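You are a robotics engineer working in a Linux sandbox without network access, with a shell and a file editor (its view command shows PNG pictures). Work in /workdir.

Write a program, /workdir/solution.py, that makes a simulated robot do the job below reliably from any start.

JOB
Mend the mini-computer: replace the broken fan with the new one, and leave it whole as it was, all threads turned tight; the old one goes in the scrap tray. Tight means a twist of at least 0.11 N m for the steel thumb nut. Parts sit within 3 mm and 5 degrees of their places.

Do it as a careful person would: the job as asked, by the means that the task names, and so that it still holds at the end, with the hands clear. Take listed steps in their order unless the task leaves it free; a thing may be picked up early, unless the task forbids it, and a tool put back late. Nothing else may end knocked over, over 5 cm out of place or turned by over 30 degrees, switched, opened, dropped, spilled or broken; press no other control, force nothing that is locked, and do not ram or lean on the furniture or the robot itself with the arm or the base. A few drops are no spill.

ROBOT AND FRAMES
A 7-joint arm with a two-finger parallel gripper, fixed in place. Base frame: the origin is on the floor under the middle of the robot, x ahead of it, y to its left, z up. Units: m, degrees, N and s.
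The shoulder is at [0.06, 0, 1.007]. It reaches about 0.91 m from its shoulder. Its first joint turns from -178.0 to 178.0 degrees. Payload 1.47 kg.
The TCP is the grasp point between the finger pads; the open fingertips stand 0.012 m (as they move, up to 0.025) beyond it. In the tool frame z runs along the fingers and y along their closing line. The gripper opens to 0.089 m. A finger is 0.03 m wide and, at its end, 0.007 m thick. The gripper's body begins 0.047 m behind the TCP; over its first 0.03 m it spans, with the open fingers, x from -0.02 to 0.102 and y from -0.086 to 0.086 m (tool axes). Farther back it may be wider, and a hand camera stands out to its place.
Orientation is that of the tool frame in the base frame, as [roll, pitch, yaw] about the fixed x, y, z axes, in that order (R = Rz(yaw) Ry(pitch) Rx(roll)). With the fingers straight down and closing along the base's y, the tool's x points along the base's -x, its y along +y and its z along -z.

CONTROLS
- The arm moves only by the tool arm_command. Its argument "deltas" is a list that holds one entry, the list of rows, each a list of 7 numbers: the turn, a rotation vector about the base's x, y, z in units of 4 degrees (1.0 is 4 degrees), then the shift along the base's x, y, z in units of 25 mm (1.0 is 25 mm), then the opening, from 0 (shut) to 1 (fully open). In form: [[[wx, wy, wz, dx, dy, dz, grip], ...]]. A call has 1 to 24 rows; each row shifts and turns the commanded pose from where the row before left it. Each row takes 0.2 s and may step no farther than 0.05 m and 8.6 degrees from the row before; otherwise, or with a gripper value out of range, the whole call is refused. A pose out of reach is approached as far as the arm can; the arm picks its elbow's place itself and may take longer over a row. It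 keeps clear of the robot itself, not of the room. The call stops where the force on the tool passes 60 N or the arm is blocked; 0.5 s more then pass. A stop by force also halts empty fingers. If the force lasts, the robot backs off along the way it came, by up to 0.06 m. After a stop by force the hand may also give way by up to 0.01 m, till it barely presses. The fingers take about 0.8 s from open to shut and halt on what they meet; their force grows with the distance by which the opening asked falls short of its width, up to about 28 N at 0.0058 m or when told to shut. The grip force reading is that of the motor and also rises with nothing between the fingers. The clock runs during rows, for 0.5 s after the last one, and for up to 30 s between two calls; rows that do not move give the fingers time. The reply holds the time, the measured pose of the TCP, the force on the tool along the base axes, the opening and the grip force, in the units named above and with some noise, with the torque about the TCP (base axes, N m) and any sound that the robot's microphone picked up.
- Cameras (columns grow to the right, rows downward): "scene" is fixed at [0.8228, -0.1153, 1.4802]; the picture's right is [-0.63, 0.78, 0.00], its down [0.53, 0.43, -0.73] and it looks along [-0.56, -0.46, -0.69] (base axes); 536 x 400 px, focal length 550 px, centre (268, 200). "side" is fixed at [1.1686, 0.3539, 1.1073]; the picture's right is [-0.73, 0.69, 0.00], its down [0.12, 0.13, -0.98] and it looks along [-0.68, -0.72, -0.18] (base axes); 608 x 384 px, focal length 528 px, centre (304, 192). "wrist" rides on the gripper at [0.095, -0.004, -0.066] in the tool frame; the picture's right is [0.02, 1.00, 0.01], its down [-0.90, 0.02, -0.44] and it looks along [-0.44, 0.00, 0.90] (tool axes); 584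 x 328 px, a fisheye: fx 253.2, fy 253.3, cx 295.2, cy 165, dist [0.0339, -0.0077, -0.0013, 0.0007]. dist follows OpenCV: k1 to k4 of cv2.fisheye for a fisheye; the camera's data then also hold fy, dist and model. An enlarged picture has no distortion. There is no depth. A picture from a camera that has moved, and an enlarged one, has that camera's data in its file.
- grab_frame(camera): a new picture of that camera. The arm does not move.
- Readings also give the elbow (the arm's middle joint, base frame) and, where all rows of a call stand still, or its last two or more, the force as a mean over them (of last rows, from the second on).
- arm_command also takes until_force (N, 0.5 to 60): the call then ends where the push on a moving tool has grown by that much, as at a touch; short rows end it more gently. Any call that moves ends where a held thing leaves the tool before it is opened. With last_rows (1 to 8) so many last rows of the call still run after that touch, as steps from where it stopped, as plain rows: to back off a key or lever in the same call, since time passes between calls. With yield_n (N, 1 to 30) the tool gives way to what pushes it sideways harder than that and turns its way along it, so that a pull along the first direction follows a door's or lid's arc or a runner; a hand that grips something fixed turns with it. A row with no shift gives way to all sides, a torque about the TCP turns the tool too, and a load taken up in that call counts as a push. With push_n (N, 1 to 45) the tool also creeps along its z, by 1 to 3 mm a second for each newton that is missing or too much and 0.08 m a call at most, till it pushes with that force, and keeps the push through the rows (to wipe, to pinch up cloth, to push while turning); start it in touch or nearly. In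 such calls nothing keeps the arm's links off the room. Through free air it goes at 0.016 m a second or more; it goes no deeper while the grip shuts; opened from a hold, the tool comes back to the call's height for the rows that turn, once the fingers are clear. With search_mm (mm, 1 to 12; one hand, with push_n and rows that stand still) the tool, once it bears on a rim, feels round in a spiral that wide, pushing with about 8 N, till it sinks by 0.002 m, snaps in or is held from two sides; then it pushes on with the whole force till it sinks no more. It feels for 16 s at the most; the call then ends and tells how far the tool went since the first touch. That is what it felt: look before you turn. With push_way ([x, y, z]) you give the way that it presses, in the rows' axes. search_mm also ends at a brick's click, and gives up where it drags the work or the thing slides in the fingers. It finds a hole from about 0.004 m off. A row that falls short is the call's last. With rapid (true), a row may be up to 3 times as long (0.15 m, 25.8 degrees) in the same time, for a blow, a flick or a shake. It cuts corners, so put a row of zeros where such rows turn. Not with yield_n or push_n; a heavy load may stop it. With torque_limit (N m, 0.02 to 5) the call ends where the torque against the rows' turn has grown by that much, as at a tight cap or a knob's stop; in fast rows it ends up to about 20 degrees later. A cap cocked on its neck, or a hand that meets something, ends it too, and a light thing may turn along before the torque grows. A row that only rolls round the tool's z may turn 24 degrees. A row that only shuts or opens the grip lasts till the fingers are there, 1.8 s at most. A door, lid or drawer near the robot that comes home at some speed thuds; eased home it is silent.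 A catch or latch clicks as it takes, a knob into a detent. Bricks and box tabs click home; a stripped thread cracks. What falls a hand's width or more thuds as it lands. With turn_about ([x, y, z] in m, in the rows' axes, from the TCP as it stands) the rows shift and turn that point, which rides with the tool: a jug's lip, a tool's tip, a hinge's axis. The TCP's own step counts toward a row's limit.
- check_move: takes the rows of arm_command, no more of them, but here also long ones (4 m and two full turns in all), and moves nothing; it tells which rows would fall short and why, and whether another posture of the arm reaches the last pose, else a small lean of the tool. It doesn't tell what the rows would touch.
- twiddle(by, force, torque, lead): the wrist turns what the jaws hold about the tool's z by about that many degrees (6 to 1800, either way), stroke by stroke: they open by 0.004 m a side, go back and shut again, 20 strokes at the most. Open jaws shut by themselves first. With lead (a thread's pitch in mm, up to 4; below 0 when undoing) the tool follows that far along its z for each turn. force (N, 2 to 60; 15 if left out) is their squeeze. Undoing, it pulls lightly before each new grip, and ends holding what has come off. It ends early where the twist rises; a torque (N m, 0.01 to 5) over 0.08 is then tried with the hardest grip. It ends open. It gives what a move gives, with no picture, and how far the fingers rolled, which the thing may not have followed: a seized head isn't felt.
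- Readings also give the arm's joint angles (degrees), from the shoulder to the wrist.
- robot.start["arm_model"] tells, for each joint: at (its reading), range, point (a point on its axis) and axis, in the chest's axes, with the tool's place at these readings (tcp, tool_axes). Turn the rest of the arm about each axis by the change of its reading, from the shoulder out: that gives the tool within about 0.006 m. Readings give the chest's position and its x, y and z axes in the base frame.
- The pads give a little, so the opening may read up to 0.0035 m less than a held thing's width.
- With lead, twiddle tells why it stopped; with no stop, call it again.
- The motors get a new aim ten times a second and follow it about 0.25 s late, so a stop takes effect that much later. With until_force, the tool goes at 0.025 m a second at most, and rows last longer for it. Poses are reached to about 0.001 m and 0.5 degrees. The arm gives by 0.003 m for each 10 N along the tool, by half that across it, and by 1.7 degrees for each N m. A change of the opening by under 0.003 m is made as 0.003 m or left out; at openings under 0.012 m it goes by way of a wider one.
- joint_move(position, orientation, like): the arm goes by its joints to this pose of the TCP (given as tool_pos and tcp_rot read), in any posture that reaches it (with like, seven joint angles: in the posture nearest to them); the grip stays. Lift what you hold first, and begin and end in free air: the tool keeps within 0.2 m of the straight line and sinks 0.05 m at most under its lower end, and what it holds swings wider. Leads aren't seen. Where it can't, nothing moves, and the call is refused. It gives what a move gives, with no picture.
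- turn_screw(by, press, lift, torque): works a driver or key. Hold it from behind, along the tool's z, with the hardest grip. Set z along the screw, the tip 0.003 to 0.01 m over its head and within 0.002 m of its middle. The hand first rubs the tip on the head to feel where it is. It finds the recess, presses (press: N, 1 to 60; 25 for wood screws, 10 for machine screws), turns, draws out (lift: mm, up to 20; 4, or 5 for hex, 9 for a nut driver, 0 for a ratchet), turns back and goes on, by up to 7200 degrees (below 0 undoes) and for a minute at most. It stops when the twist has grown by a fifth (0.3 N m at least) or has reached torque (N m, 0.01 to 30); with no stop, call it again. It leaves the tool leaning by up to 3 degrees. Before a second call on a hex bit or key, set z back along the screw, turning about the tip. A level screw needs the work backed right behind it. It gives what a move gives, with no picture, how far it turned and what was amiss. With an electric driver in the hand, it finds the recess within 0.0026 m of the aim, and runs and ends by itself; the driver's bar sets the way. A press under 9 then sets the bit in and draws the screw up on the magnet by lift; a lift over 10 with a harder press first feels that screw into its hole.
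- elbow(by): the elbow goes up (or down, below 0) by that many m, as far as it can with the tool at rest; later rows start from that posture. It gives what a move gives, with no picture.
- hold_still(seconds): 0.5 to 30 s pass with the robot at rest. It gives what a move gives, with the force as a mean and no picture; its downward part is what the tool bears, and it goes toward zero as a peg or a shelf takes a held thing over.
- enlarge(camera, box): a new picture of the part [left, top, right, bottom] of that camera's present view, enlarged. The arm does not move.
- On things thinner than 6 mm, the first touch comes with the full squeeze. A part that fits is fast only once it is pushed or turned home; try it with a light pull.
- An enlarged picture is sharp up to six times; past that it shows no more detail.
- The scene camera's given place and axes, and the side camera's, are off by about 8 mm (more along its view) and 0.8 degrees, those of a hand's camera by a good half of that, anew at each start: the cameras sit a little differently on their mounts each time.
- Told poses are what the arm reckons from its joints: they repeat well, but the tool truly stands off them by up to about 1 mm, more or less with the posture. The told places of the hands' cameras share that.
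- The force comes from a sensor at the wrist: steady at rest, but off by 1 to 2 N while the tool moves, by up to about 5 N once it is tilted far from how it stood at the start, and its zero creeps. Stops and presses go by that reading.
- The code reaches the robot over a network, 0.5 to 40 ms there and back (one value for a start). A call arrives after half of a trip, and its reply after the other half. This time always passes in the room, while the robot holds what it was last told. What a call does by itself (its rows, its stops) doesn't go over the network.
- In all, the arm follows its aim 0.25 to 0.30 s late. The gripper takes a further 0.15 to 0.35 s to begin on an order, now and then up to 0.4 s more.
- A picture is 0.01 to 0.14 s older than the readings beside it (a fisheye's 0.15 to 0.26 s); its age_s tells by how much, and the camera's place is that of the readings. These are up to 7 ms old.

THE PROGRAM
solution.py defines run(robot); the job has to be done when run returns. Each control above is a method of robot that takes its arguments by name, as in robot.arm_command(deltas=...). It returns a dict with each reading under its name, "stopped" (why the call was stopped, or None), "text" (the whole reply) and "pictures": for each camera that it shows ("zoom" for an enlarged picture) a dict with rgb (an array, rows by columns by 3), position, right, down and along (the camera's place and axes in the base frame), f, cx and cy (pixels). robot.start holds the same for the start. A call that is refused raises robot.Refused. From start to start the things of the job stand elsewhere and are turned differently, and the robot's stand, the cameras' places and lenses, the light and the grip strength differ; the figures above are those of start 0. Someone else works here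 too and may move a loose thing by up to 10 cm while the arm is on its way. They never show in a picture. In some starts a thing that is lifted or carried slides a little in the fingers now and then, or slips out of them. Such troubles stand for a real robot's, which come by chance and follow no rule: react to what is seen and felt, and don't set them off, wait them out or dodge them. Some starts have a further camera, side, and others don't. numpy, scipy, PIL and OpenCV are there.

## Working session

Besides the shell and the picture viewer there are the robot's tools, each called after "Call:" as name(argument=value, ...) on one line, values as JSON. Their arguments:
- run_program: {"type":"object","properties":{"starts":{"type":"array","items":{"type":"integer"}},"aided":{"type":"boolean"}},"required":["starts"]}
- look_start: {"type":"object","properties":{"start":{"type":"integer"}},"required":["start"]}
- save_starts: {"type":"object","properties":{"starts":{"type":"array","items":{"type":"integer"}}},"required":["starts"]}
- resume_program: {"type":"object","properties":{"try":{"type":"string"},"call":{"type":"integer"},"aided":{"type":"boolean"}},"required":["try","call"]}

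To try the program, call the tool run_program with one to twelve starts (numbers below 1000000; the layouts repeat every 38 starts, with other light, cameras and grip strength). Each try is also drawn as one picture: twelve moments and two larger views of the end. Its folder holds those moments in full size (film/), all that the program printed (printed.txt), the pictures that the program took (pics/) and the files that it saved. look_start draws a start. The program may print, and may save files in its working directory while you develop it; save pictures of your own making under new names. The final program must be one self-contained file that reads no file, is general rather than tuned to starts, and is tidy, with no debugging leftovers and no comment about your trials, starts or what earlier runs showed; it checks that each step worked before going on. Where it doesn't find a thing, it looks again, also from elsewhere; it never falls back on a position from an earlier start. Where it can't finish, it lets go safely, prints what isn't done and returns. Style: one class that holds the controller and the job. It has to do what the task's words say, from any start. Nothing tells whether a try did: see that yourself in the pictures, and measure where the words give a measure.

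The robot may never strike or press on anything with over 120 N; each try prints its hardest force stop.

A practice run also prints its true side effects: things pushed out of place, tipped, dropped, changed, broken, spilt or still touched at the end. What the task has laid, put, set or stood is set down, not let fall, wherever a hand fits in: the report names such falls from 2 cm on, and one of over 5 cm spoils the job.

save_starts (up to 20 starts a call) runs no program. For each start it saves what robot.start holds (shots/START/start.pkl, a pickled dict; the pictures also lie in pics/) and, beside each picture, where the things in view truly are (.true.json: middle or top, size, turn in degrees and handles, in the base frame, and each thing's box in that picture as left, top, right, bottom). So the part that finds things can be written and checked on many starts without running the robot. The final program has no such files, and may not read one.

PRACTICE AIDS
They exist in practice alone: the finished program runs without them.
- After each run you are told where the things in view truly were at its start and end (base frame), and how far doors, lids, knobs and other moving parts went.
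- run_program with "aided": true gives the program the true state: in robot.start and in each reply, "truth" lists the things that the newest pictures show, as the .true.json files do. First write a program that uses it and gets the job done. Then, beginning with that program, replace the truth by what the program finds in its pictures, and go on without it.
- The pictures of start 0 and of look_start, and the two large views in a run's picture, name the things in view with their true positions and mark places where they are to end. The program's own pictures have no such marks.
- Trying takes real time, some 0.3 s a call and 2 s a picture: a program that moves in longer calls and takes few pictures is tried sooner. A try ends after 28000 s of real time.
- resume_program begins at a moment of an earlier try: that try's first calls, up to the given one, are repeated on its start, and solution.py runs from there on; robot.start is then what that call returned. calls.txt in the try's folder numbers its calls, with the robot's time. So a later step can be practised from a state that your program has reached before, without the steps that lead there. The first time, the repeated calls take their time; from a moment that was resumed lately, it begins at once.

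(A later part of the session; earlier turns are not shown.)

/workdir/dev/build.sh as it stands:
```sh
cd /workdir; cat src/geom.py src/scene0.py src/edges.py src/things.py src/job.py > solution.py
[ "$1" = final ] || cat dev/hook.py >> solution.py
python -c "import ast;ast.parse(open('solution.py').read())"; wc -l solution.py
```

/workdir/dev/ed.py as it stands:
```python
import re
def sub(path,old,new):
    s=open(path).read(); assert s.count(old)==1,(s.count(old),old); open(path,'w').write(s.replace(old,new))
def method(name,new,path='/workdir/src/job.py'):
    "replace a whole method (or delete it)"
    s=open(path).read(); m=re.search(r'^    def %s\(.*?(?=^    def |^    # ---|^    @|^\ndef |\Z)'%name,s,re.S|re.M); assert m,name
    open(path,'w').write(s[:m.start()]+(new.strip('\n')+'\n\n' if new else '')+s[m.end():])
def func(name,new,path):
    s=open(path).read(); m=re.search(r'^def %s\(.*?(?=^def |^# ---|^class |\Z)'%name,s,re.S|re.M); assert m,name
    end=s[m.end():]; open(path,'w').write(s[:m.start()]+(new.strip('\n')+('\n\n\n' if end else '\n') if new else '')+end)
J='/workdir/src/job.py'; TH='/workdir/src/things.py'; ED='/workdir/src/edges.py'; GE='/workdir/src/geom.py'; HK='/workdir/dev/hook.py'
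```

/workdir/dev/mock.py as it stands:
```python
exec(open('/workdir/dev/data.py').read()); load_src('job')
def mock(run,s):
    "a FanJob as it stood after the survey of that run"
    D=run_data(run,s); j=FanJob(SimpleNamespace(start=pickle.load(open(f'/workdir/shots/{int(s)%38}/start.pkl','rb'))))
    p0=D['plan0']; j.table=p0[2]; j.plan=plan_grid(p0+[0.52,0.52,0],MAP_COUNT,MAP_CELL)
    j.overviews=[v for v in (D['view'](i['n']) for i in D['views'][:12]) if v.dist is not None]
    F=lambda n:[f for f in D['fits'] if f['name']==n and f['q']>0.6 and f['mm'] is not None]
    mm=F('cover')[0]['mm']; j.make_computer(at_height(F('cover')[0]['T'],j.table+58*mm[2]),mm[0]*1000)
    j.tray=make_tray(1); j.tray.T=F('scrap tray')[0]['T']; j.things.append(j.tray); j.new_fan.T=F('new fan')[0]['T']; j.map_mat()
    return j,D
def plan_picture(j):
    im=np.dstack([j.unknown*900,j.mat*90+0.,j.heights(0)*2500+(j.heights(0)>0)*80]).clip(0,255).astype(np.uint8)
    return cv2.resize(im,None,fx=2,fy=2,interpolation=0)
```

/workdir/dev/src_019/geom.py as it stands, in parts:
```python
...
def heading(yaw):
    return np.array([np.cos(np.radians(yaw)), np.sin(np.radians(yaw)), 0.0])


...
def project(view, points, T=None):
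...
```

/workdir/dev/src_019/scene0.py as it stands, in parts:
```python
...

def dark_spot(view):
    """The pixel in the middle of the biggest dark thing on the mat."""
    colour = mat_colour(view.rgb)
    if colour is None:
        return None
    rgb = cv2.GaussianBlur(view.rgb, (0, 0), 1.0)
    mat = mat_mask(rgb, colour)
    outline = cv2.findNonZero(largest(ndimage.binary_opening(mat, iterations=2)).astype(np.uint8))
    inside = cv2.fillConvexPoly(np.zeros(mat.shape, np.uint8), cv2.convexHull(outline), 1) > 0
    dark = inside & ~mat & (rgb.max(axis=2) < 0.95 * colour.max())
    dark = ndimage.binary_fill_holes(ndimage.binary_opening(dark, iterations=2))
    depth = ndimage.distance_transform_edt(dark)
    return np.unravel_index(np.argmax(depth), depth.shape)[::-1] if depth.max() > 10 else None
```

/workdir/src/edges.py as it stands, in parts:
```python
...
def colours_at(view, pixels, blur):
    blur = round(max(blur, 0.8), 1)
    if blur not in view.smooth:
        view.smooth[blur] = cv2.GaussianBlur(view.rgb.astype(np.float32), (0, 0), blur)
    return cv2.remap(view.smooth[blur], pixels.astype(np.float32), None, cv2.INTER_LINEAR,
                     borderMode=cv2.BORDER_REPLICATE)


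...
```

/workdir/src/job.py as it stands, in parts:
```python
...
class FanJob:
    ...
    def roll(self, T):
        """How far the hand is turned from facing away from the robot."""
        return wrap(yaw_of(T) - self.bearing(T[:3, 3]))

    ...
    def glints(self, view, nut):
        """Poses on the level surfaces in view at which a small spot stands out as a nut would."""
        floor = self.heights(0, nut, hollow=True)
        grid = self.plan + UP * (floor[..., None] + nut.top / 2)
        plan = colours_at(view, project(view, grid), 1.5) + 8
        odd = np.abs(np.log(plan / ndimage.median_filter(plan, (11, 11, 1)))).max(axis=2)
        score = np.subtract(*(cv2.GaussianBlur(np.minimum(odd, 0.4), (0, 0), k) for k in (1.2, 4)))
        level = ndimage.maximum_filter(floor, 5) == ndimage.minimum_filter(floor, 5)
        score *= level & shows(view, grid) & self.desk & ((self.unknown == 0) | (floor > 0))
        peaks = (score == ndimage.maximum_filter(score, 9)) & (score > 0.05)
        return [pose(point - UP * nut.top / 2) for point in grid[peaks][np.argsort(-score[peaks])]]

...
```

View /workdir/v/a.png

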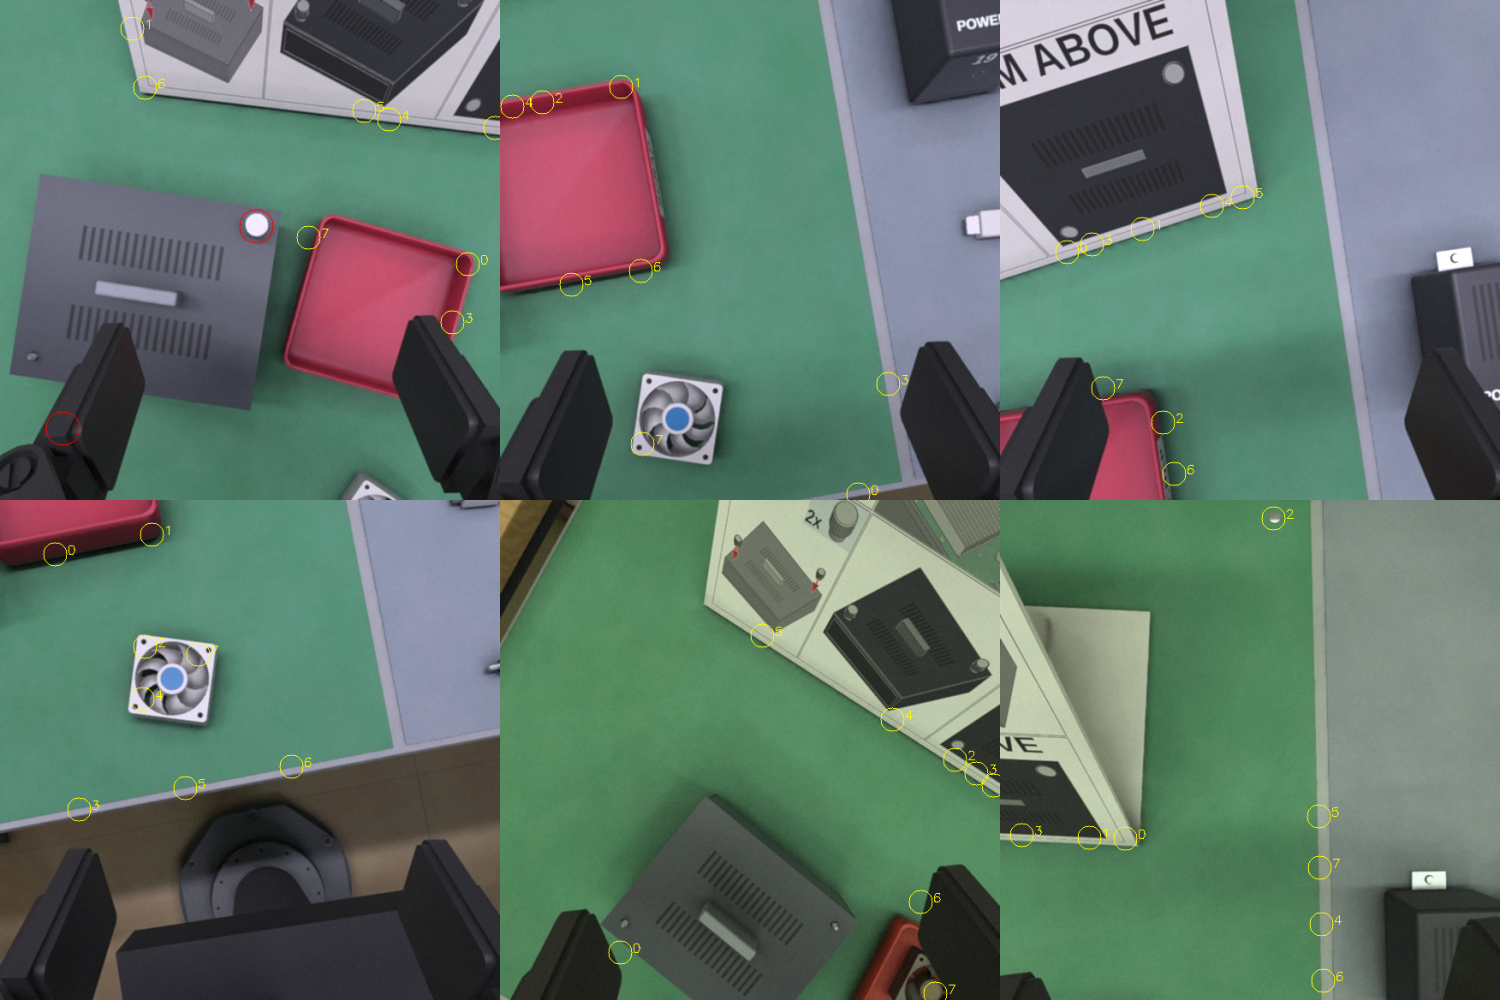

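```bash
cd /workdir && python - <<'EOF'
exec(open('/workdir/dev/ed.py').read())
sub(J,'''        plan = colours_at(view, project(view, grid), 1.5) + 8
        odd = np.abs(np.log(plan / ndimage.median_filter(plan, (11, 11, 1)))).max(axis=2)
        score = np.subtract(*(cv2.GaussianBlur(np.minimum(odd, 0.4), (0, 0), k) for k in (1.2, 4)))
        level = ndimage.maximum_filter(floor, 5) == ndimage.minimum_filter(floor, 5)
''','''        score = spottiness(colours_at(view, project(view, grid), 1.5))
        level = ndimage.morphological_gradient(floor, 5) < 0.008
''')
sub(J,'(score > 0.05)','(score > 0.07)')
sub('/workdir/src/scene0.py','def dark_spot(','''def spottiness(rgb):
    """How much each pixel looks like the middle of a spot some five pixels wide."""
    odd = np.abs(np.log((rgb + 8) / (ndimage.median_filter(rgb, (11, 11, 1)) + 8))).max(axis=2)
    odd = cv2.GaussianBlur(np.minimum(odd, 0.4), (0, 0), 1.3)
    steps = [np.rint(5 * heading(yaw)[:2]).astype(int) for yaw in np.arange(0, 180, 22.5)]
    return odd - np.max([np.roll(odd, step, (0, 1)) + np.roll(odd, -step, (0, 1))
                         for step in steps], axis=0) / 2


def dark_spot(''')
EOF
python /tmp/g1.py | head -10; sh dev/build.sh
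```

```text
13 569 2 7 [1, 1, 114, 275, 181, 363, 147] 0.36
13 586 2 12 [88, 393, 342, 505, 409, 326, 184, 158] 0.34
13 603 2 4 [1, 141, 120, 75] 0.27
13 613 2 2 [342, 617] 0.31
13 637 2 7 [1, 1, 275, 114, 181, 362, 147] 0.35
8 199 2 11 [3, 66, 198, 154, 224, 167, 200, 83] 0.33
8 220 2 10 [273, 182, 315, 255, 211, 436, 455, 414] 0.29
8 233 2 9 [3, 307, 255, 294, 207, 125, 154, 141] 0.32
8 246 2 3 [198, 335, 208] 0.29
8 263 2 3 [258, 214, 277] 0.31
1641 solution.py
```

Call:
run_program(starts=[5,8,13,16,31,3,4,6,9,15,18,19], aided=true)

```text
start 5: the program ran to its end; ended at 4 s after 4 calls; force stops 0; side effects: none; picture: runs/025_start5/film.png
truly, at the start (base frame, m): new fan middle [0.17, -0.387, 0.705], turned 138.0 degrees; vented cover middle [0.254, -0.532, 0.765], turned 169.0 degrees; steel thumb nut middle [0.327, -0.493, 0.766], turned 169.0 degrees; steel thumb nut middle [0.18, -0.57, 0.766], turned 169.0 degrees; scrap top [0.013, -0.479, 0.701], turned -86.0 degrees; mini computer middle [0.254, -0.532, 0.729], turned 169.0 degrees; scrap tray middle [0.013, -0.479, 0.709], turned -86.0 degrees; leaflet middle [0.246, -0.764, 0.821], turned 173.0 degrees
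truly, at the end (base frame, m): new fan middle [0.17, -0.387, 0.705], turned 138.0 degrees; vented cover middle [0.254, -0.532, 0.765], turned 169.0 degrees; steel thumb nut middle [0.327, -0.493, 0.766], turned 169.0 degrees; steel thumb nut middle [0.18, -0.57, 0.766], turned 169.0 degrees; scrap top [0.013, -0.479, 0.701], turned -86.0 degrees; mini computer middle [0.254, -0.532, 0.729], turned 169.0 degrees; leaflet middle [0.246, -0.764, 0.821], turned 173.0 degrees; scrap tray middle [0.013, -0.479, 0.709], turned -86.0 degrees
uter
    match = fit_cover([first], match.T, match.scale)
  File "solution.py", line 613, in fit_cover
    result = fit(views, make_cover(scale, 1, slots), T, RESTING * [2, 2, 0, 0, 0, 1],
                 reaches[0 if mount is not None else -2:], 0.05, mount)
  File "solution.py", line 1607, in fit
    _log('fit',thing.name,[getattr(v,'n',0) for v in views],'q%.2f seen%.2f'%(r.quality,r.seen),_p(r.T),'d',_vec(inverse(T)@r.T),tr)
                                                                                        ^^^^^^
AttributeError: 'types.SimpleNamespace' object has no attribute 'seen'

t 3.9 calls 4

start 8: the program ran to its end; ended at 6 s after 5 calls; force stops 0; side effects: none; picture: runs/025_start8/film.png
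truly, at the start (base frame, m): new fan middle [0.065, -0.358, 0.788], turned -106.0 degrees; vented cover middle [0.317, -0.501, 0.852], turned -170.0 degrees; steel thumb nut middle [0.383, -0.428, 0.853], turned -170.0 degrees; steel thumb nut middle [0.251, -0.575, 0.853], turned -170.0 degrees; scrap top [0.128, -0.547, 0.785], turned -87.0 degrees
truly, at the end (base frame, m): new fan middle [0.065, -0.358, 0.788], turned -106.0 degrees; vented cover middle [0.317, -0.501, 0.852], turned -170.0 degrees; steel thumb nut middle [0.383, -0.428, 0.853], turned -170.0 degrees; steel thumb nut middle [0.251, -0.575, 0.853], turned -170.0 degrees; scrap top [0.128, -0.547, 0.785], turned -87.0 degrees; mini computer middle [0.317, -0.501, 0.814], turned -170.0 degrees; scrap tray middle [0.128, -0.547, 0.794], turned -87.0 degrees
uter
    match = fit_cover([first], match.T, match.scale)
  File "solution.py", line 613, in fit_cover
    result = fit(views, make_cover(scale, 1, slots), T, RESTING * [2, 2, 0, 0, 0, 1],
                 reaches[0 if mount is not None else -2:], 0.05, mount)
  File "solution.py", line 1607, in fit
    _log('fit',thing.name,[getattr(v,'n',0) for v in views],'q%.2f seen%.2f'%(r.quality,r.seen),_p(r.T),'d',_vec(inverse(T)@r.T),tr)
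                                                                                        ^^^^^^
AttributeError: 'types.SimpleNamespace' object has no attribute 'seen'

t 6.1 calls 5

start 13: the program ran to its end; ended at 4 s after 4 calls; force stops 0; side effects: none; picture: runs/025_start13/film.png
truly, at the start (base frame, m): new fan middle [0.179, -0.667, 0.694], turned 165.0 degrees; vented cover middle [0.321, -0.549, 0.757], turned 164.0 degrees; steel thumb nut middle [0.4, -0.517, 0.758], turned 164.0 degrees; steel thumb nut middle [0.243, -0.581, 0.758], turned 164.0 degrees; scrap top [0.117, -0.536, 0.69], turned -4.0 degrees; mini computer middle [0.321, -0.549, 0.72], turned 164.0 degrees; scrap tray middle [0.117, -0.536, 0.698], turned -4.0 degrees
truly, at the end (base frame, m): new fan middle [0.179, -0.667, 0.694], turned 165.0 degrees; vented cover middle [0.321, -0.549, 0.757], turned 164.0 degrees; steel thumb nut middle [0.4, -0.517, 0.758], turned 164.0 degrees; steel thumb nut middle [0.243, -0.581, 0.758], turned 164.0 degrees; scrap top [0.117, -0.536, 0.69], turned -4.0 degrees; mini computer middle [0.321, -0.549, 0.72], turned 164.0 degrees
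uter
    match = fit_cover([first], match.T, match.scale)
  File "solution.py", line 613, in fit_cover
    result = fit(views, make_cover(scale, 1, slots), T, RESTING * [2, 2, 0, 0, 0, 1],
                 reaches[0 if mount is not None else -2:], 0.05, mount)
  File "solution.py", line 1607, in fit
    _log('fit',thing.name,[getattr(v,'n',0) for v in views],'q%.2f seen%.2f'%(r.quality,r.seen),_p(r.T),'d',_vec(inverse(T)@r.T),tr)
                                                                                        ^^^^^^
AttributeError: 'types.SimpleNamespace' object has no attribute 'seen'

t 4.5 calls 4

start 16: the program ran to its end; ended at 5 s after 5 calls; force stops 0; side effects: none; picture: runs/025_start16/film.png
truly, at the start (base frame, m): new fan middle [0.388, -0.509, 0.7], turned 107.0 degrees; vented cover middle [0.4, -0.62, 0.755], turned -172.0 degrees; steel thumb nut middle [0.457, -0.56, 0.756], turned -172.0 degrees; steel thumb nut middle [0.343, -0.681, 0.757], turned 4.0 degrees; scrap top [0.22, -0.662, 0.697], turned -139.0 degrees; black plug middle [-0.057, -0.465, 0.699], turned -92.0 degrees; white plug middle [-0.084, -0.539, 0.698], turned -141.0 degrees; scrap tray middle [0.22, -0.662, 0.705], turned -139.0 degrees; mini computer middle [0.4, -0.62, 0.722], turned -172.0 degrees
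truly, at the end (base frame, m): new fan middle [0.388, -0.509, 0.7], turned 107.0 degrees; vented cover middle [0.4, -0.62, 0.755], turned -172.0 degrees; steel thumb nut middle [0.457, -0.56, 0.756], turned -172.0 degrees; steel thumb nut middle [0.343, -0.681, 0.757], turned 4.0 degrees; scrap top [0.22, -0.662, 0.697], turned -139.0 degrees; mini computer middle [0.4, -0.62, 0.722], turned -172.0 degrees; scrap tray middle [0.22, -0.662, 0.705], turned -139.0 degrees; leaflet middle [0.308, -0.91, 0.816], turned 165.0 degrees
uter
    match = fit_cover([first], match.T, match.scale)
  File "solution.py", line 613, in fit_cover
    result = fit(views, make_cover(scale, 1, slots), T, RESTING * [2, 2, 0, 0, 0, 1],
                 reaches[0 if mount is not None else -2:], 0.05, mount)
  File "solution.py", line 1607, in fit
    _log('fit',thing.name,[getattr(v,'n',0) for v in views],'q%.2f seen%.2f'%(r.quality,r.seen),_p(r.T),'d',_vec(inverse(T)@r.T),tr)
                                                                                        ^^^^^^
AttributeError: 'types.SimpleNamespace' object has no attribute 'seen'

t 4.8 calls 5

start 31: the program ran to its end; ended at 4 s after 5 calls; force stops 0; side effects: none; picture: runs/025_start31/film.png
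truly, at the start (base frame, m): new fan middle [0.293, -0.521, 0.67], turned 1.0 degrees; vented cover middle [0.239, -0.682, 0.73], turned -166.0 degrees; steel thumb nut middle [0.293, -0.611, 0.731], turned -56.0 degrees; steel thumb nut middle [0.186, -0.753, 0.731], turned -14.0 degrees; scrap top [0.017, -0.67, 0.666], turned -140.0 degrees; mini computer middle [0.239, -0.682, 0.694], turned -166.0 degrees; scrap tray middle [0.017, -0.67, 0.674], turned -140.0 degrees; black plug middle [-0.207, -0.464, 0.668], turned -94.0 degrees
truly, at the end (base frame, m): new fan middle [0.293, -0.521, 0.67], turned 1.0 degrees; vented cover middle [0.239, -0.682, 0.73], turned -166.0 degrees; steel thumb nut middle [0.293, -0.611, 0.731], turned -56.0 degrees; steel thumb nut middle [0.186, -0.753, 0.731], turned -14.0 degrees; scrap top [0.017, -0.67, 0.666], turned -140.0 degrees; mini computer middle [0.239, -0.682, 0.694], turned -166.0 degrees; leaflet middle [0.206, -0.934, 0.787], turned 161.0 degrees; scrap tray middle [0.017, -0.67, 0.674], turned -140.0 degrees
uter
    match = fit_cover([first], match.T, match.scale)
  File "solution.py", line 613, in fit_cover
    result = fit(views, make_cover(scale, 1, slots), T, RESTING * [2, 2, 0, 0, 0, 1],
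                 reaches[0 if mount is not None else -2:], 0.05, mount)
  File "solution.py", line 1607, in fit
    _log('fit',thing.name,[getattr(v,'n',0) for v in views],'q%.2f seen%.2f'%(r.quality,r.seen),_p(r.T),'d',_vec(inverse(T)@r.T),tr)
                                                                                        ^^^^^^
AttributeError: 'types.SimpleNamespace' object has no attribute 'seen'

t 4.4 calls 5

start 3: the program ran to its end; ended at 5 s after 4 calls; force stops 0; side effects: none; picture: runs/025_start3/film.png
truly, at the start (base frame, m): new fan middle [0.163, -0.367, 0.686], turned -69.0 degrees; vented cover middle [0.33, -0.533, 0.74], turned 169.0 degrees; steel thumb nut middle [0.413, -0.489, 0.741], turned 68.0 degrees; steel thumb nut middle [0.248, -0.577, 0.741], turned 84.0 degrees; scrap top [0.123, -0.492, 0.683], turned 161.0 degrees; mini computer middle [0.33, -0.533, 0.708], turned 169.0 degrees
truly, at the end (base frame, m): new fan middle [0.163, -0.367, 0.686], turned -69.0 degrees; vented cover middle [0.33, -0.533, 0.74], turned 169.0 degrees; steel thumb nut middle [0.413, -0.489, 0.741], turned 68.0 degrees; steel thumb nut middle [0.248, -0.577, 0.741], turned 84.0 degrees; scrap top [0.123, -0.492, 0.683], turned 161.0 degrees; mini computer middle [0.33, -0.533, 0.708], turned 169.0 degrees; scrap tray middle [0.123, -0.492, 0.692], turned 161.0 degrees; leaflet middle [0.284, -0.819, 0.803], turned 164.0 degrees
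uter
    match = fit_cover([first], match.T, match.scale)
  File "solution.py", line 613, in fit_cover
    result = fit(views, make_cover(scale, 1, slots), T, RESTING * [2, 2, 0, 0, 0, 1],
                 reaches[0 if mount is not None else -2:], 0.05, mount)
  File "solution.py", line 1607, in fit
    _log('fit',thing.name,[getattr(v,'n',0) for v in views],'q%.2f seen%.2f'%(r.quality,r.seen),_p(r.T),'d',_vec(inverse(T)@r.T),tr)
                                                                                        ^^^^^^
AttributeError: 'types.SimpleNamespace' object has no attribute 'seen'

t 4.8 calls 4

start 4: the program ran to its end; ended at 5 s after 5 calls; force stops 0; side effects: none; picture: runs/025_start4/film.png
truly, at the start (base frame, m): new fan middle [0.17, -0.416, 0.744], turned -31.0 degrees; vented cover middle [0.318, -0.571, 0.797], turned -177.0 degrees; steel thumb nut middle [0.383, -0.513, 0.798], turned -177.0 degrees; steel thumb nut middle [0.253, -0.629, 0.799], turned 21.0 degrees; scrap top [0.128, -0.607, 0.741], turned 125.0 degrees; scrap tray middle [0.128, -0.607, 0.75], turned 125.0 degrees; mini computer middle [0.318, -0.571, 0.766], turned -177.0 degrees; black plug middle [-0.148, -0.425, 0.743], turned -86.0 degrees; white plug middle [-0.106, -0.529, 0.742], turned -34.0 degrees
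truly, at the end (base frame, m): new fan middle [0.17, -0.416, 0.744], turned -31.0 degrees; vented cover middle [0.318, -0.571, 0.797], turned -177.0 degrees; steel thumb nut middle [0.383, -0.513, 0.798], turned -177.0 degrees; steel thumb nut middle [0.253, -0.629, 0.799], turned 21.0 degrees; scrap top [0.128, -0.607, 0.741], turned 125.0 degrees; mini computer middle [0.318, -0.571, 0.766], turned -177.0 degrees; scrap tray middle [0.128, -0.607, 0.75], turned 125.0 degrees; leaflet middle [0.374, -0.827, 0.864], turned -179.0 degrees
uter
    match = fit_cover([first], match.T, match.scale)
  File "solution.py", line 613, in fit_cover
    result = fit(views, make_cover(scale, 1, slots), T, RESTING * [2, 2, 0, 0, 0, 1],
                 reaches[0 if mount is not None else -2:], 0.05, mount)
  File "solution.py", line 1607, in fit
    _log('fit',thing.name,[getattr(v,'n',0) for v in views],'q%.2f seen%.2f'%(r.quality,r.seen),_p(r.T),'d',_vec(inverse(T)@r.T),tr)
                                                                                        ^^^^^^
AttributeError: 'types.SimpleNamespace' object has no attribute 'seen'

t 4.9 calls 5

start 6: the program ran to its end; ended at 6 s after 5 calls; force stops 0; side effects: none; picture: runs/025_start6/film.png
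truly, at the start (base frame, m): new fan middle [0.1, -0.44, 0.694], turned 44.0 degrees; vented cover middle [0.258, -0.544, 0.746], turned -174.0 degrees; steel thumb nut middle [0.324, -0.478, 0.746], turned -174.0 degrees; steel thumb nut middle [0.191, -0.609, 0.747], turned 57.0 degrees; scrap top [0.075, -0.625, 0.691], turned 102.0 degrees
truly, at the end (base frame, m): new fan middle [0.1, -0.44, 0.694], turned 44.0 degrees; vented cover middle [0.258, -0.544, 0.746], turned -174.0 degrees; steel thumb nut middle [0.324, -0.478, 0.746], turned -174.0 degrees; steel thumb nut middle [0.191, -0.609, 0.747], turned 57.0 degrees; scrap top [0.075, -0.625, 0.691], turned 102.0 degrees; mini computer middle [0.258, -0.544, 0.715], turned -174.0 degrees; scrap tray middle [0.075, -0.625, 0.699], turned 102.0 degrees; leaflet middle [0.213, -0.842, 0.811], turned 170.0 degrees
uter
    match = fit_cover([first], match.T, match.scale)
  File "solution.py", line 613, in fit_cover
    result = fit(views, make_cover(scale, 1, slots), T, RESTING * [2, 2, 0, 0, 0, 1],
                 reaches[0 if mount is not None else -2:], 0.05, mount)
  File "solution.py", line 1607, in fit
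    _log('fit',thing.name,[getattr(v,'n',0) for v in views],'q%.2f seen%.2f'%(r.quality,r.seen),_p(r.T),'d',_vec(inverse(T)@r.T),tr)
                                                                                        ^^^^^^
AttributeError: 'types.SimpleNamespace' object has no attribute 'seen'

t 5.7 calls 5

start 9: the program ran to its end; ended at 5 s after 4 calls; force stops 0; side effects: none; picture: runs/025_start9/film.png
truly, at the start (base frame, m): new fan middle [0.446, -0.233, 0.783], turned -25.0 degrees; vented cover middle [0.613, -0.257, 0.842], turned -125.0 degrees; steel thumb nut middle [0.608, -0.162, 0.843], turned -125.0 degrees; steel thumb nut middle [0.618, -0.351, 0.843], turned -125.0 degrees; scrap top [0.428, -0.492, 0.78], turned -158.0 degrees; mini computer middle [0.613, -0.257, 0.807], turned -125.0 degrees; scrap tray middle [0.428, -0.492, 0.789], turned -158.0 degrees
truly, at the end (base frame, m): new fan middle [0.446, -0.233, 0.783], turned -25.0 degrees; vented cover middle [0.613, -0.257, 0.842], turned -125.0 degrees; steel thumb nut middle [0.608, -0.162, 0.843], turned -125.0 degrees; steel thumb nut middle [0.618, -0.351, 0.843], turned -125.0 degrees; scrap top [0.428, -0.492, 0.78], turned -158.0 degrees; mini computer middle [0.613, -0.257, 0.807], turned -125.0 degrees; leaflet middle [0.828, -0.482, 0.914], turned -156.0 degrees; scrap tray middle [0.428, -0.492, 0.789], turned -158.0 degrees
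uter
    match = fit_cover([first], match.T, match.scale)
  File "solution.py", line 613, in fit_cover
    result = fit(views, make_cover(scale, 1, slots), T, RESTING * [2, 2, 0, 0, 0, 1],
                 reaches[0 if mount is not None else -2:], 0.05, mount)
  File "solution.py", line 1607, in fit
    _log('fit',thing.name,[getattr(v,'n',0) for v in views],'q%.2f seen%.2f'%(r.quality,r.seen),_p(r.T),'d',_vec(inverse(T)@r.T),tr)
                                                                                        ^^^^^^
AttributeError: 'types.SimpleNamespace' object has no attribute 'seen'

t 4.8 calls 4

start 15: the program ran to its end; ended at 4 s after 4 calls; force stops 0; side effects: none; picture: runs/025_start15/film.png
truly, at the start (base frame, m): new fan middle [0.241, -0.264, 0.766], turned -124.0 degrees; vented cover middle [0.547, -0.124, 0.821], turned -155.0 degrees; steel thumb nut middle [0.585, -0.049, 0.822], turned 143.0 degrees; steel thumb nut middle [0.51, -0.199, 0.822], turned 137.0 degrees; scrap top [0.386, -0.266, 0.763], turned 25.0 degrees; mini computer middle [0.547, -0.124, 0.788], turned -155.0 degrees; scrap tray middle [0.386, -0.266, 0.771], turned 25.0 degrees; leaflet middle [0.671, -0.34, 0.887], turned -136.0 degrees
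truly, at the end (base frame, m): new fan middle [0.241, -0.264, 0.766], turned -124.0 degrees; vented cover middle [0.547, -0.124, 0.821], turned -155.0 degrees; steel thumb nut middle [0.585, -0.049, 0.822], turned 143.0 degrees; steel thumb nut middle [0.51, -0.199, 0.822], turned 137.0 degrees; scrap top [0.386, -0.266, 0.763], turned 25.0 degrees; mini computer middle [0.547, -0.124, 0.788], turned -155.0 degrees; scrap tray middle [0.386, -0.266, 0.771], turned 25.0 degrees; leaflet middle [0.671, -0.34, 0.887], turned -136.0 degrees
uter
    match = fit_cover([first], match.T, match.scale)
  File "solution.py", line 613, in fit_cover
    result = fit(views, make_cover(scale, 1, slots), T, RESTING * [2, 2, 0, 0, 0, 1],
                 reaches[0 if mount is not None else -2:], 0.05, mount)
  File "solution.py", line 1607, in fit
    _log('fit',thing.name,[getattr(v,'n',0) for v in views],'q%.2f seen%.2f'%(r.quality,r.seen),_p(r.T),'d',_vec(inverse(T)@r.T),tr)
                                                                                        ^^^^^^
AttributeError: 'types.SimpleNamespace' object has no attribute 'seen'

t 4.5 calls 4

start 18: the program ran to its end; ended at 5 s after 5 calls; force stops 0; side effects: none; picture: runs/025_start18/film.png
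truly, at the start (base frame, m): new fan middle [0.216, -0.362, 0.719], turned -155.0 degrees; vented cover middle [0.452, -0.506, 0.784], turned 176.0 degrees; steel thumb nut middle [0.535, -0.449, 0.785], turned 176.0 degrees; steel thumb nut middle [0.37, -0.563, 0.785], turned 176.0 degrees; scrap top [0.243, -0.516, 0.715], turned 113.0 degrees; mini computer middle [0.452, -0.506, 0.746], turned 176.0 degrees; scrap tray middle [0.243, -0.516, 0.723], turned 113.0 degrees
truly, at the end (base frame, m): new fan middle [0.216, -0.362, 0.719], turned -155.0 degrees; vented cover middle [0.452, -0.506, 0.784], turned 176.0 degrees; steel thumb nut middle [0.535, -0.449, 0.785], turned 176.0 degrees; steel thumb nut middle [0.37, -0.563, 0.785], turned 176.0 degrees; scrap top [0.243, -0.516, 0.715], turned 113.0 degrees; mini computer middle [0.452, -0.506, 0.746], turned 176.0 degrees; scrap tray middle [0.243, -0.516, 0.723], turned 113.0 degrees; leaflet middle [0.305, -0.742, 0.847], turned -179.0 degrees
uter
    match = fit_cover([first], match.T, match.scale)
  File "solution.py", line 613, in fit_cover
    result = fit(views, make_cover(scale, 1, slots), T, RESTING * [2, 2, 0, 0, 0, 1],
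                 reaches[0 if mount is not None else -2:], 0.05, mount)
  File "solution.py", line 1607, in fit
    _log('fit',thing.name,[getattr(v,'n',0) for v in views],'q%.2f seen%.2f'%(r.quality,r.seen),_p(r.T),'d',_vec(inverse(T)@r.T),tr)
                                                                                        ^^^^^^
AttributeError: 'types.SimpleNamespace' object has no attribute 'seen'

t 5.3 calls 5

start 19: the program ran to its end; ended at 5 s after 4 calls; force stops 0; side effects: none; picture: runs/025_start19/film.png
truly, at the start (base frame, m): new fan middle [0.353, -0.334, 0.741], turned -179.0 degrees; vented cover middle [0.384, -0.475, 0.799], turned 170.0 degrees; steel thumb nut middle [0.457, -0.435, 0.8], turned 170.0 degrees; steel thumb nut middle [0.312, -0.514, 0.8], turned -35.0 degrees; scrap top [0.217, -0.576, 0.737], turned 10.0 degrees; mini computer middle [0.384, -0.475, 0.764], turned 170.0 degrees
truly, at the end (base frame, m): new fan middle [0.353, -0.334, 0.741], turned -179.0 degrees; vented cover middle [0.384, -0.475, 0.799], turned 170.0 degrees; steel thumb nut middle [0.457, -0.435, 0.8], turned 170.0 degrees; steel thumb nut middle [0.312, -0.514, 0.8], turned -35.0 degrees; scrap top [0.217, -0.576, 0.737], turned 10.0 degrees; mini computer middle [0.384, -0.475, 0.764], turned 170.0 degrees; scrap tray middle [0.217, -0.576, 0.745], turned 10.0 degrees; leaflet middle [0.345, -0.821, 0.859], turned 170.0 degrees
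uter
    match = fit_cover([first], match.T, match.scale)
  File "solution.py", line 613, in fit_cover
    result = fit(views, make_cover(scale, 1, slots), T, RESTING * [2, 2, 0, 0, 0, 1],
                 reaches[0 if mount is not None else -2:], 0.05, mount)
  File "solution.py", line 1607, in fit
    _log('fit',thing.name,[getattr(v,'n',0) for v in views],'q%.2f seen%.2f'%(r.quality,r.seen),_p(r.T),'d',_vec(inverse(T)@r.T),tr)
                                                                                        ^^^^^^
AttributeError: 'types.SimpleNamespace' object has no attribute 'seen'

t 5.0 calls 4
```

```bash
cd /workdir && sed -i "s/'q%.2f seen%.2f'%(r.quality,r.seen)/'q%.2f n%d'%(r.quality,r.found)/" dev/hook.py && sh dev/build.sh
```

```text
1641 solution.py
```

Call:
run_program(starts=[13,8], aided=true)

```text
start 13: the program ran to its end; ended at 1207 s after 807 calls; force stops 0; side effects: none; picture: runs/026_start13/film.png
truly, at the start (base frame, m): new fan middle [0.179, -0.667, 0.694], turned 165.0 degrees; vented cover middle [0.321, -0.549, 0.757], turned 164.0 degrees; steel thumb nut middle [0.4, -0.517, 0.758], turned 164.0 degrees; steel thumb nut middle [0.243, -0.581, 0.758], turned 164.0 degrees; scrap top [0.117, -0.536, 0.69], turned -4.0 degrees; mini computer middle [0.321, -0.549, 0.72], turned 164.0 degrees; scrap tray middle [0.117, -0.536, 0.698], turned -4.0 degrees
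truly, at the end (base frame, m): new fan middle [0.34, -0.55, 0.717], turned -106.0 degrees; vented cover middle [0.322, -0.545, 0.757], turned 165.0 degrees; steel thumb nut middle [0.399, -0.512, 0.758], turned 16.0 degrees; steel thumb nut middle [0.243, -0.578, 0.758], turned 54.0 degrees; broken fan middle [0.117, -0.536, 0.698], turned 86.0 degrees; scrap top [0.117, -0.536, 0.69], turned -4.0 degrees; mini computer middle [0.321, -0.545, 0.72], turned 164.0 degrees; scrap tray middle [0.117, -0.536, 0.698], turned -4.0 degrees; leaflet middle [0.248, -0.86, 0.815], turned 171.0 degrees; white plug middle [-0.111, -0.422, 0.692], turned -151.0 degrees
Disturbed: the new fan is no longer where it was
Done.
t 1206.6 calls 807

start 8: the program ran to its end; ended at 1285 s after 809 calls; force stops 0; side effects: none; picture: runs/026_start8/film.png
truly, at the start (base frame, m): new fan middle [0.065, -0.358, 0.788], turned -106.0 degrees; vented cover middle [0.317, -0.501, 0.852], turned -170.0 degrees; steel thumb nut middle [0.383, -0.428, 0.853], turned -170.0 degrees; steel thumb nut middle [0.251, -0.575, 0.853], turned -170.0 degrees; scrap top [0.128, -0.547, 0.785], turned -87.0 degrees
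truly, at the end (base frame, m): new fan middle [0.34, -0.496, 0.812], turned 10.0 degrees; vented cover middle [0.317, -0.501, 0.852], turned -171.0 degrees; steel thumb nut middle [0.384, -0.426, 0.853], turned -46.0 degrees; steel thumb nut middle [0.252, -0.573, 0.853], turned -86.0 degrees; broken fan middle [0.126, -0.548, 0.793], turned 92.0 degrees; scrap top [0.128, -0.547, 0.785], turned -87.0 degrees; mini computer middle [0.318, -0.5, 0.814], turned -170.0 degrees; scrap tray middle [0.128, -0.547, 0.794], turned -87.0 degrees; leaflet middle [0.202, -0.816, 0.92], turned -168.0 degrees
Done.
t 1284.6 calls 809
```

```bash
cd /workdir; grep -E "new fan|PRINT" runs/026_start13/log.txt | sed -E 's/ +/ /g; s/\) d \[[^]]*\]/)/' | cut -c1-150 | awk '$1>560' | head -24; for s in 13 8; do grep -E "turn_hard|lower_onto|lift|##" runs/026_start$s/log.txt | sed -E 's/ +/ /g; s/\([^)]*\)//g' | cut -c1-110; done; grep "fit case" runs/026_start13/log.txt | awk '{print $1,$7,$8,$10}' | uniq | tr '\n' ' '
```

```text
 642.5 install new fan 
 647.2 locate new fan 
 652.4 fit new fan [438] q1.00 n196 (179.5 -667.2 686.2 y-105.0 t0.0) TRUE d[-0.5 0.2 -0.2] dyaw -0.0 tilt 0
 652.4 fit new fan [438] q1.00 n196 (179.5 -667.2 686.2 y-105.0 t0.0) TRUE d[-0.5 0.2 -0.2] dyaw -0.0 tilt 0
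 652.4 fit new fan [438] q1.00 n196 (179.5 -667.1 686.1 y-105.0 t0.1) TRUE d[-0.5 0.1 -0.1] dyaw 0.0 tilt 0
 652.4 = in_place new fan -> False tool (179.9 -667.7 765.8 y-105.0 t0.1) F[ 0.58 0.51 -0.15] Tq[-0.09, 0.09, 0.0] w88.7 ff0
 652.4 seize new fan (179.5 -667.2 711.9 y-105.0 t0.0) 
 667.5 search new fan 450 ['0.20 (176.5 -651.2 686.2 y-91.4 t0.0)'] from (179.5 -667.2 686.2 y-105.0 t0.0) 0.0s
 667.5 fit new fan [450] q0.11 n21 (178.5 -668.5 687.9 y-107.0 t0.0) TRUE d[96.5 19.5 -1.9] dyaw 2.0 tilt 0
 667.5 fit new fan [450] q0.15 n28 (176.4 -651.5 686.6 y-91.2 t0.0) TRUE d[98.6 2.5 -0.6] dyaw -13.8 tilt 0
 667.5 fit new fan [450] q0.17 n33 (177.3 -653.6 688.7 y-89.7 t1.9) TRUE d[97.7 4.6 -2.7] dyaw -15.3 tilt 0
 667.5 !!! seize InterruptedError('the new fan is no longer where it was')
 667.5 PRINT Disturbed: the new fan is no longer where it was
 672.6 install new fan 
 679.4 locate new fan 
 684.6 search new fan 462 ['0.09 (163.5 -643.2 686.2 y-91.4 t0.0)'] from (179.5 -667.2 686.2 y-105.0 t0.0) 0.0s
 684.6 fit new fan [462] q0.00 n0 (178.9 -666.1 686.3 y-103.2 t0.0) TRUE d[96.1 17.1 -0.3] dyaw -1.8 tilt 0
 684.6 fit new fan [462] q0.08 n14 (163.4 -642.9 686.7 y-93.2 t0.0) TRUE d[111.6 -6.1 -0.7] dyaw -11.8 tilt 0
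 684.6 fit new fan [462] q0.10 n13 (148.9 -641.8 687.6 y-98.3 t4.1) TRUE d[126.1 -7.2 -1.6] dyaw -6.7 tilt 0
 684.6 find new fan 
 689.0 search new fan 466 ['1.00 (275.5 -648.2 686.0 y-104.8 t0.0)', '0.74 (116.5 -535.2 686.0 y-95.8 t0.0)', '0.51 (284.5 -496.2 686.0 y-109.3 t0.0)'
 689.0 fit new fan [466] q1.00 n196 (275.4 -648.2 686.1 y-105.2 t0.0) TRUE d[-0.4 -0.8 -0.1] dyaw 0.2 tilt 0
 689.0 fit new fan [466] q0.66 n130 (116.2 -534.9 686.3 y-94.1 t0.0) TRUE d[ 158.8 -114.1 -0.3] dyaw -10.9 tilt 0
 694.9 fit new fan [471] q1.00 n196 (275.5 -649.3 686.2 y-105.2 t0.0) TRUE d[-0.5 0.3 -0.2] dyaw 0.2 tilt 0
 295.4 = lower_onto  0.0060 -> -0.0005 tool  F[0.3 0.3 0.7] Tq[-0.01, 0.08, 0.01] w14.8 ff28
 491.6 = lower_onto  0.0060 -> -0.0005 tool  F[0.3 0.3 0.7] Tq[0.0, 0.06, 0.01] w15.2 ff28
 520.3 = lift -> None tool  F[ 0.27 0.49 -2.55] Tq[-0.09, 0.05, 0.0] w8.7 ff28
 532.6 = lower_onto  0.0060 -> 0.0001 tool  F[-0.1 0.6 -1.4] Tq[-0.11, -0.05, 0.01] w8.7 ff27
 560.1 ## 369 arm_command pop None [0.3405, -0.5525, 0.7705] [0.3, 0.6, 0.0] 0.0108
 563.0 = lift -> None tool  F[0.38 0.52 0.04] Tq[-0.09, 0.06, 0.0] w10.8 ff28
 574.6 = lower_onto  0.0060 -> -0.0002 tool  F[0.3 0.3 0.5] Tq[-0.05, 0.09, 0.0] w10.8 ff28
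 612.9 = lift -> None tool  F[ 0.39 0.56 -0.62] Tq[-0.08, 0.06, -0.01] w54.0 ff27
 629.8 = lower_onto  0.0280 -> 0.0000 tool  F[0.6 0.3 0.4] Tq[-0.06, 0.12, 0.01] w54.0 ff28
 710.4 = lift -> None tool  F[ 0.36 0.4 -0.52] Tq[-0.08, 0.03, 0.0] w54.0 ff28
 723.1 = lower_onto  0.0120 -> -0.0003 tool  F[ 0. -0.1 0.5] Tq[-0.04, 0.03, 0.01] w54.0 ff27
 761.7 = lift -> None tool  F[ 0.31 0.54 -0.1 ] Tq[-0.07, 0.08, -0.01] w10.8 ff28
 775.6 = lower_onto  0.0120 -> 0.0001 tool  F[0.4 0.5 1.2] Tq[-0.03, 0.16, 0.0] w10.8 ff28
 778.7 ## 535 arm_command snap None [0.3396, -0.5504, 0.7542] [-1.4, 3.3, 7.4] 0.0108
 817.7 = lift -> None tool  F[ 0.35 0.65 -2.46] Tq[-0.09, 0.05, -0.01] w8.7 ff28
 831.3 = lower_onto  0.0120 -> -0.0002 tool  F[ 0.6 0.3 -1.9] Tq[-0.07, 0.16, -0.01] w8.7 ff28
 862.6 = lift -> None tool  F[0.38 0.42 0. ] Tq[-0.05, 0.07, -0.01] w14.8 ff27
 873.4 = lower_onto  0.0087 -> 0.0039 tool  F[0.3 0.7 0.4] Tq[0.01, 0.05, 0.0] w14.8 ff28
 989.7 ## 669 arm_command None stopped in row 3: the torque grew by the amount asked; the commanded pose is no
1014.9 = turn_hard nut -> 0.1950 tool  F[0.1 1.3 0.3] Tq[-0.1, 0.05, 0.17] w15.2 ff28
1046.7 = lift -> None tool  F[ 0.23 0.74 -0.21] Tq[-0.13, 0.07, 0.0] w15.2 ff28
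1057.7 = lower_onto  0.0087 -> 0.0037 tool  F[0. 0.4 0.4] Tq[-0.06, 0.06, -0.01] w14.8 ff28
1171.6 ## 780 arm_command None stopped in row 3: the torque grew by the amount asked; the commanded pose is no
1196.8 = turn_hard nut -> 0.2000 tool  F[ 0.2 0.6 -0.4] Tq[-0.04, 0.03, 0.18] w15.2 ff28
 315.9 = lower_onto  0.0060 -> 0.0001 tool  F[0.1 0.3 0.8] Tq[-0.04, 0.03, 0.0] w17.6 ff28
 543.3 = lower_onto  0.0060 -> -0.0003 tool  F[0.4 0.7 0.9] Tq[-0.09, 0.05, 0.0] w17.2 ff28
 572.0 = lift -> None tool  F[ 0.34 0.63 -1.96] Tq[-0.06, 0.05, 0.0] w10.3 ff28
 583.4 = lower_onto  0.0060 -> 0.0008 tool  F[ 0.4 0.4 -1.7] Tq[-0.04, 0.04, 0.0] w10.3 ff28
 611.9 ## 393 arm_command pop None [0.3389, -0.4973, 0.8662] [0.6, 0.7, 0.2] 0.0123
 614.9 = lift -> None tool  F[0.57 0.71 0.31] Tq[-0.11, 0.09, 0.0] w12.3 ff27
 628.0 = lower_onto  0.0060 -> 0.0001 tool  F[0.7 0.5 0.5] Tq[-0.07, 0.1, 0.0] w12.3 ff28
 662.3 = lift -> None tool  F[ 0.46 0.46 -0.12] Tq[-0.05, 0.08, 0.0] w62.7 ff27
 680.7 = lower_onto  0.0280 -> 0.0010 tool  F[0.7 0.6 1. ] Tq[-0.09, 0.12, 0.0] w62.7 ff28
 725.6 = lift -> None tool  F[ 0.62 0.37 -0.17] Tq[-0.04, 0.06, 0.0] w62.7 ff28
 740.7 = lower_onto  0.0120 -> -0.0001 tool  F[0.4 0.6 1. ] Tq[-0.1, 0.11, 0.0] w62.7 ff28
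 776.2 = lift -> None tool  F[0.47 0.58 0.02] Tq[-0.08, 0.06, 0.01] w12.3 ff28
 788.5 = lower_onto  0.0120 -> 0.0067 tool  F[0.1 0.3 0.4] Tq[-0.08, 0.12, 0.02] w12.3 ff28
 788.5 ## 522 arm_command snap stopped in row 4: it sank and bears again, or is held from two sides; the comma
 852.3 = lift -> None tool  F[ 0.6 0.54 -2.53] Tq[-0.08, 0.08, 0.01] w10.3 ff28
 864.9 = lower_onto  0.0120 -> 0.0000 tool  F[ 0.7 0.6 -1.8] Tq[-0.11, 0.11, 0.01] w10.3 ff28
 897.3 = lift -> None tool  F[ 0.7 0.47 -0.08] Tq[-0.03, 0.08, 0.02] w17.6 ff28
 908.3 = lower_onto  0.0088 -> 0.0041 tool  F[-0.1 0. 0.2] Tq[-0.07, 0.07, 0.02] w17.6 ff28
1036.1 ## 670 arm_command None stopped in row 9: the torque grew by the amount asked; the commanded pose is no
1050.9 = turn_hard nut -> 0.2525 tool  F[-4.9 3.6 3.3] Tq[-0.11, 0.19, 0.45] w17.2 ff28
1086.7 = lift -> None tool  F[ 0.47 0.35 -0.26] Tq[-0.07, 0.05, 0.02] w17.2 ff28
1097.4 = lower_onto  0.0088 -> 0.0049 tool  F[-2. -1.1 1. ] Tq[-0.08, 0.12, 0.03] w17.2 ff28
1125.7 = lower_onto  0.0088 -> 0.0048 tool  F[1. 0.3 0.4] Tq[-0.04, 0.03, 0.02] w17.6 ff28
1258.9 ## 792 arm_command None stopped in row 9: the torque grew by the amount asked; the commanded pose is no
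1275.2 = turn_hard nut -> 0.2425 tool  F[ 0.7 -0.3 0.2] Tq[-0.28, 0.02, 0.31] w17.6 ff28
545.0 (321.6 -547.5 y-16.0 546.1 (321.6 -547.5 y-16.0 586.6 (321.3 -545.2 y-15.7 587.8 (321.3 -545.1 y-15.7 647.2 (321.2 -545.1 y-15.7 679.4 (321.3 -545.0 y-15.7 716.6 (321.5 -545.3 y-15.6 732.7 (321.3 -545.2 y-15.7 737.6 (321.2 -545.3 y-15.7 768.5 (321.3 -545.4 y-15.6 796.7 (320.9 -545.3 y-15.7 
```

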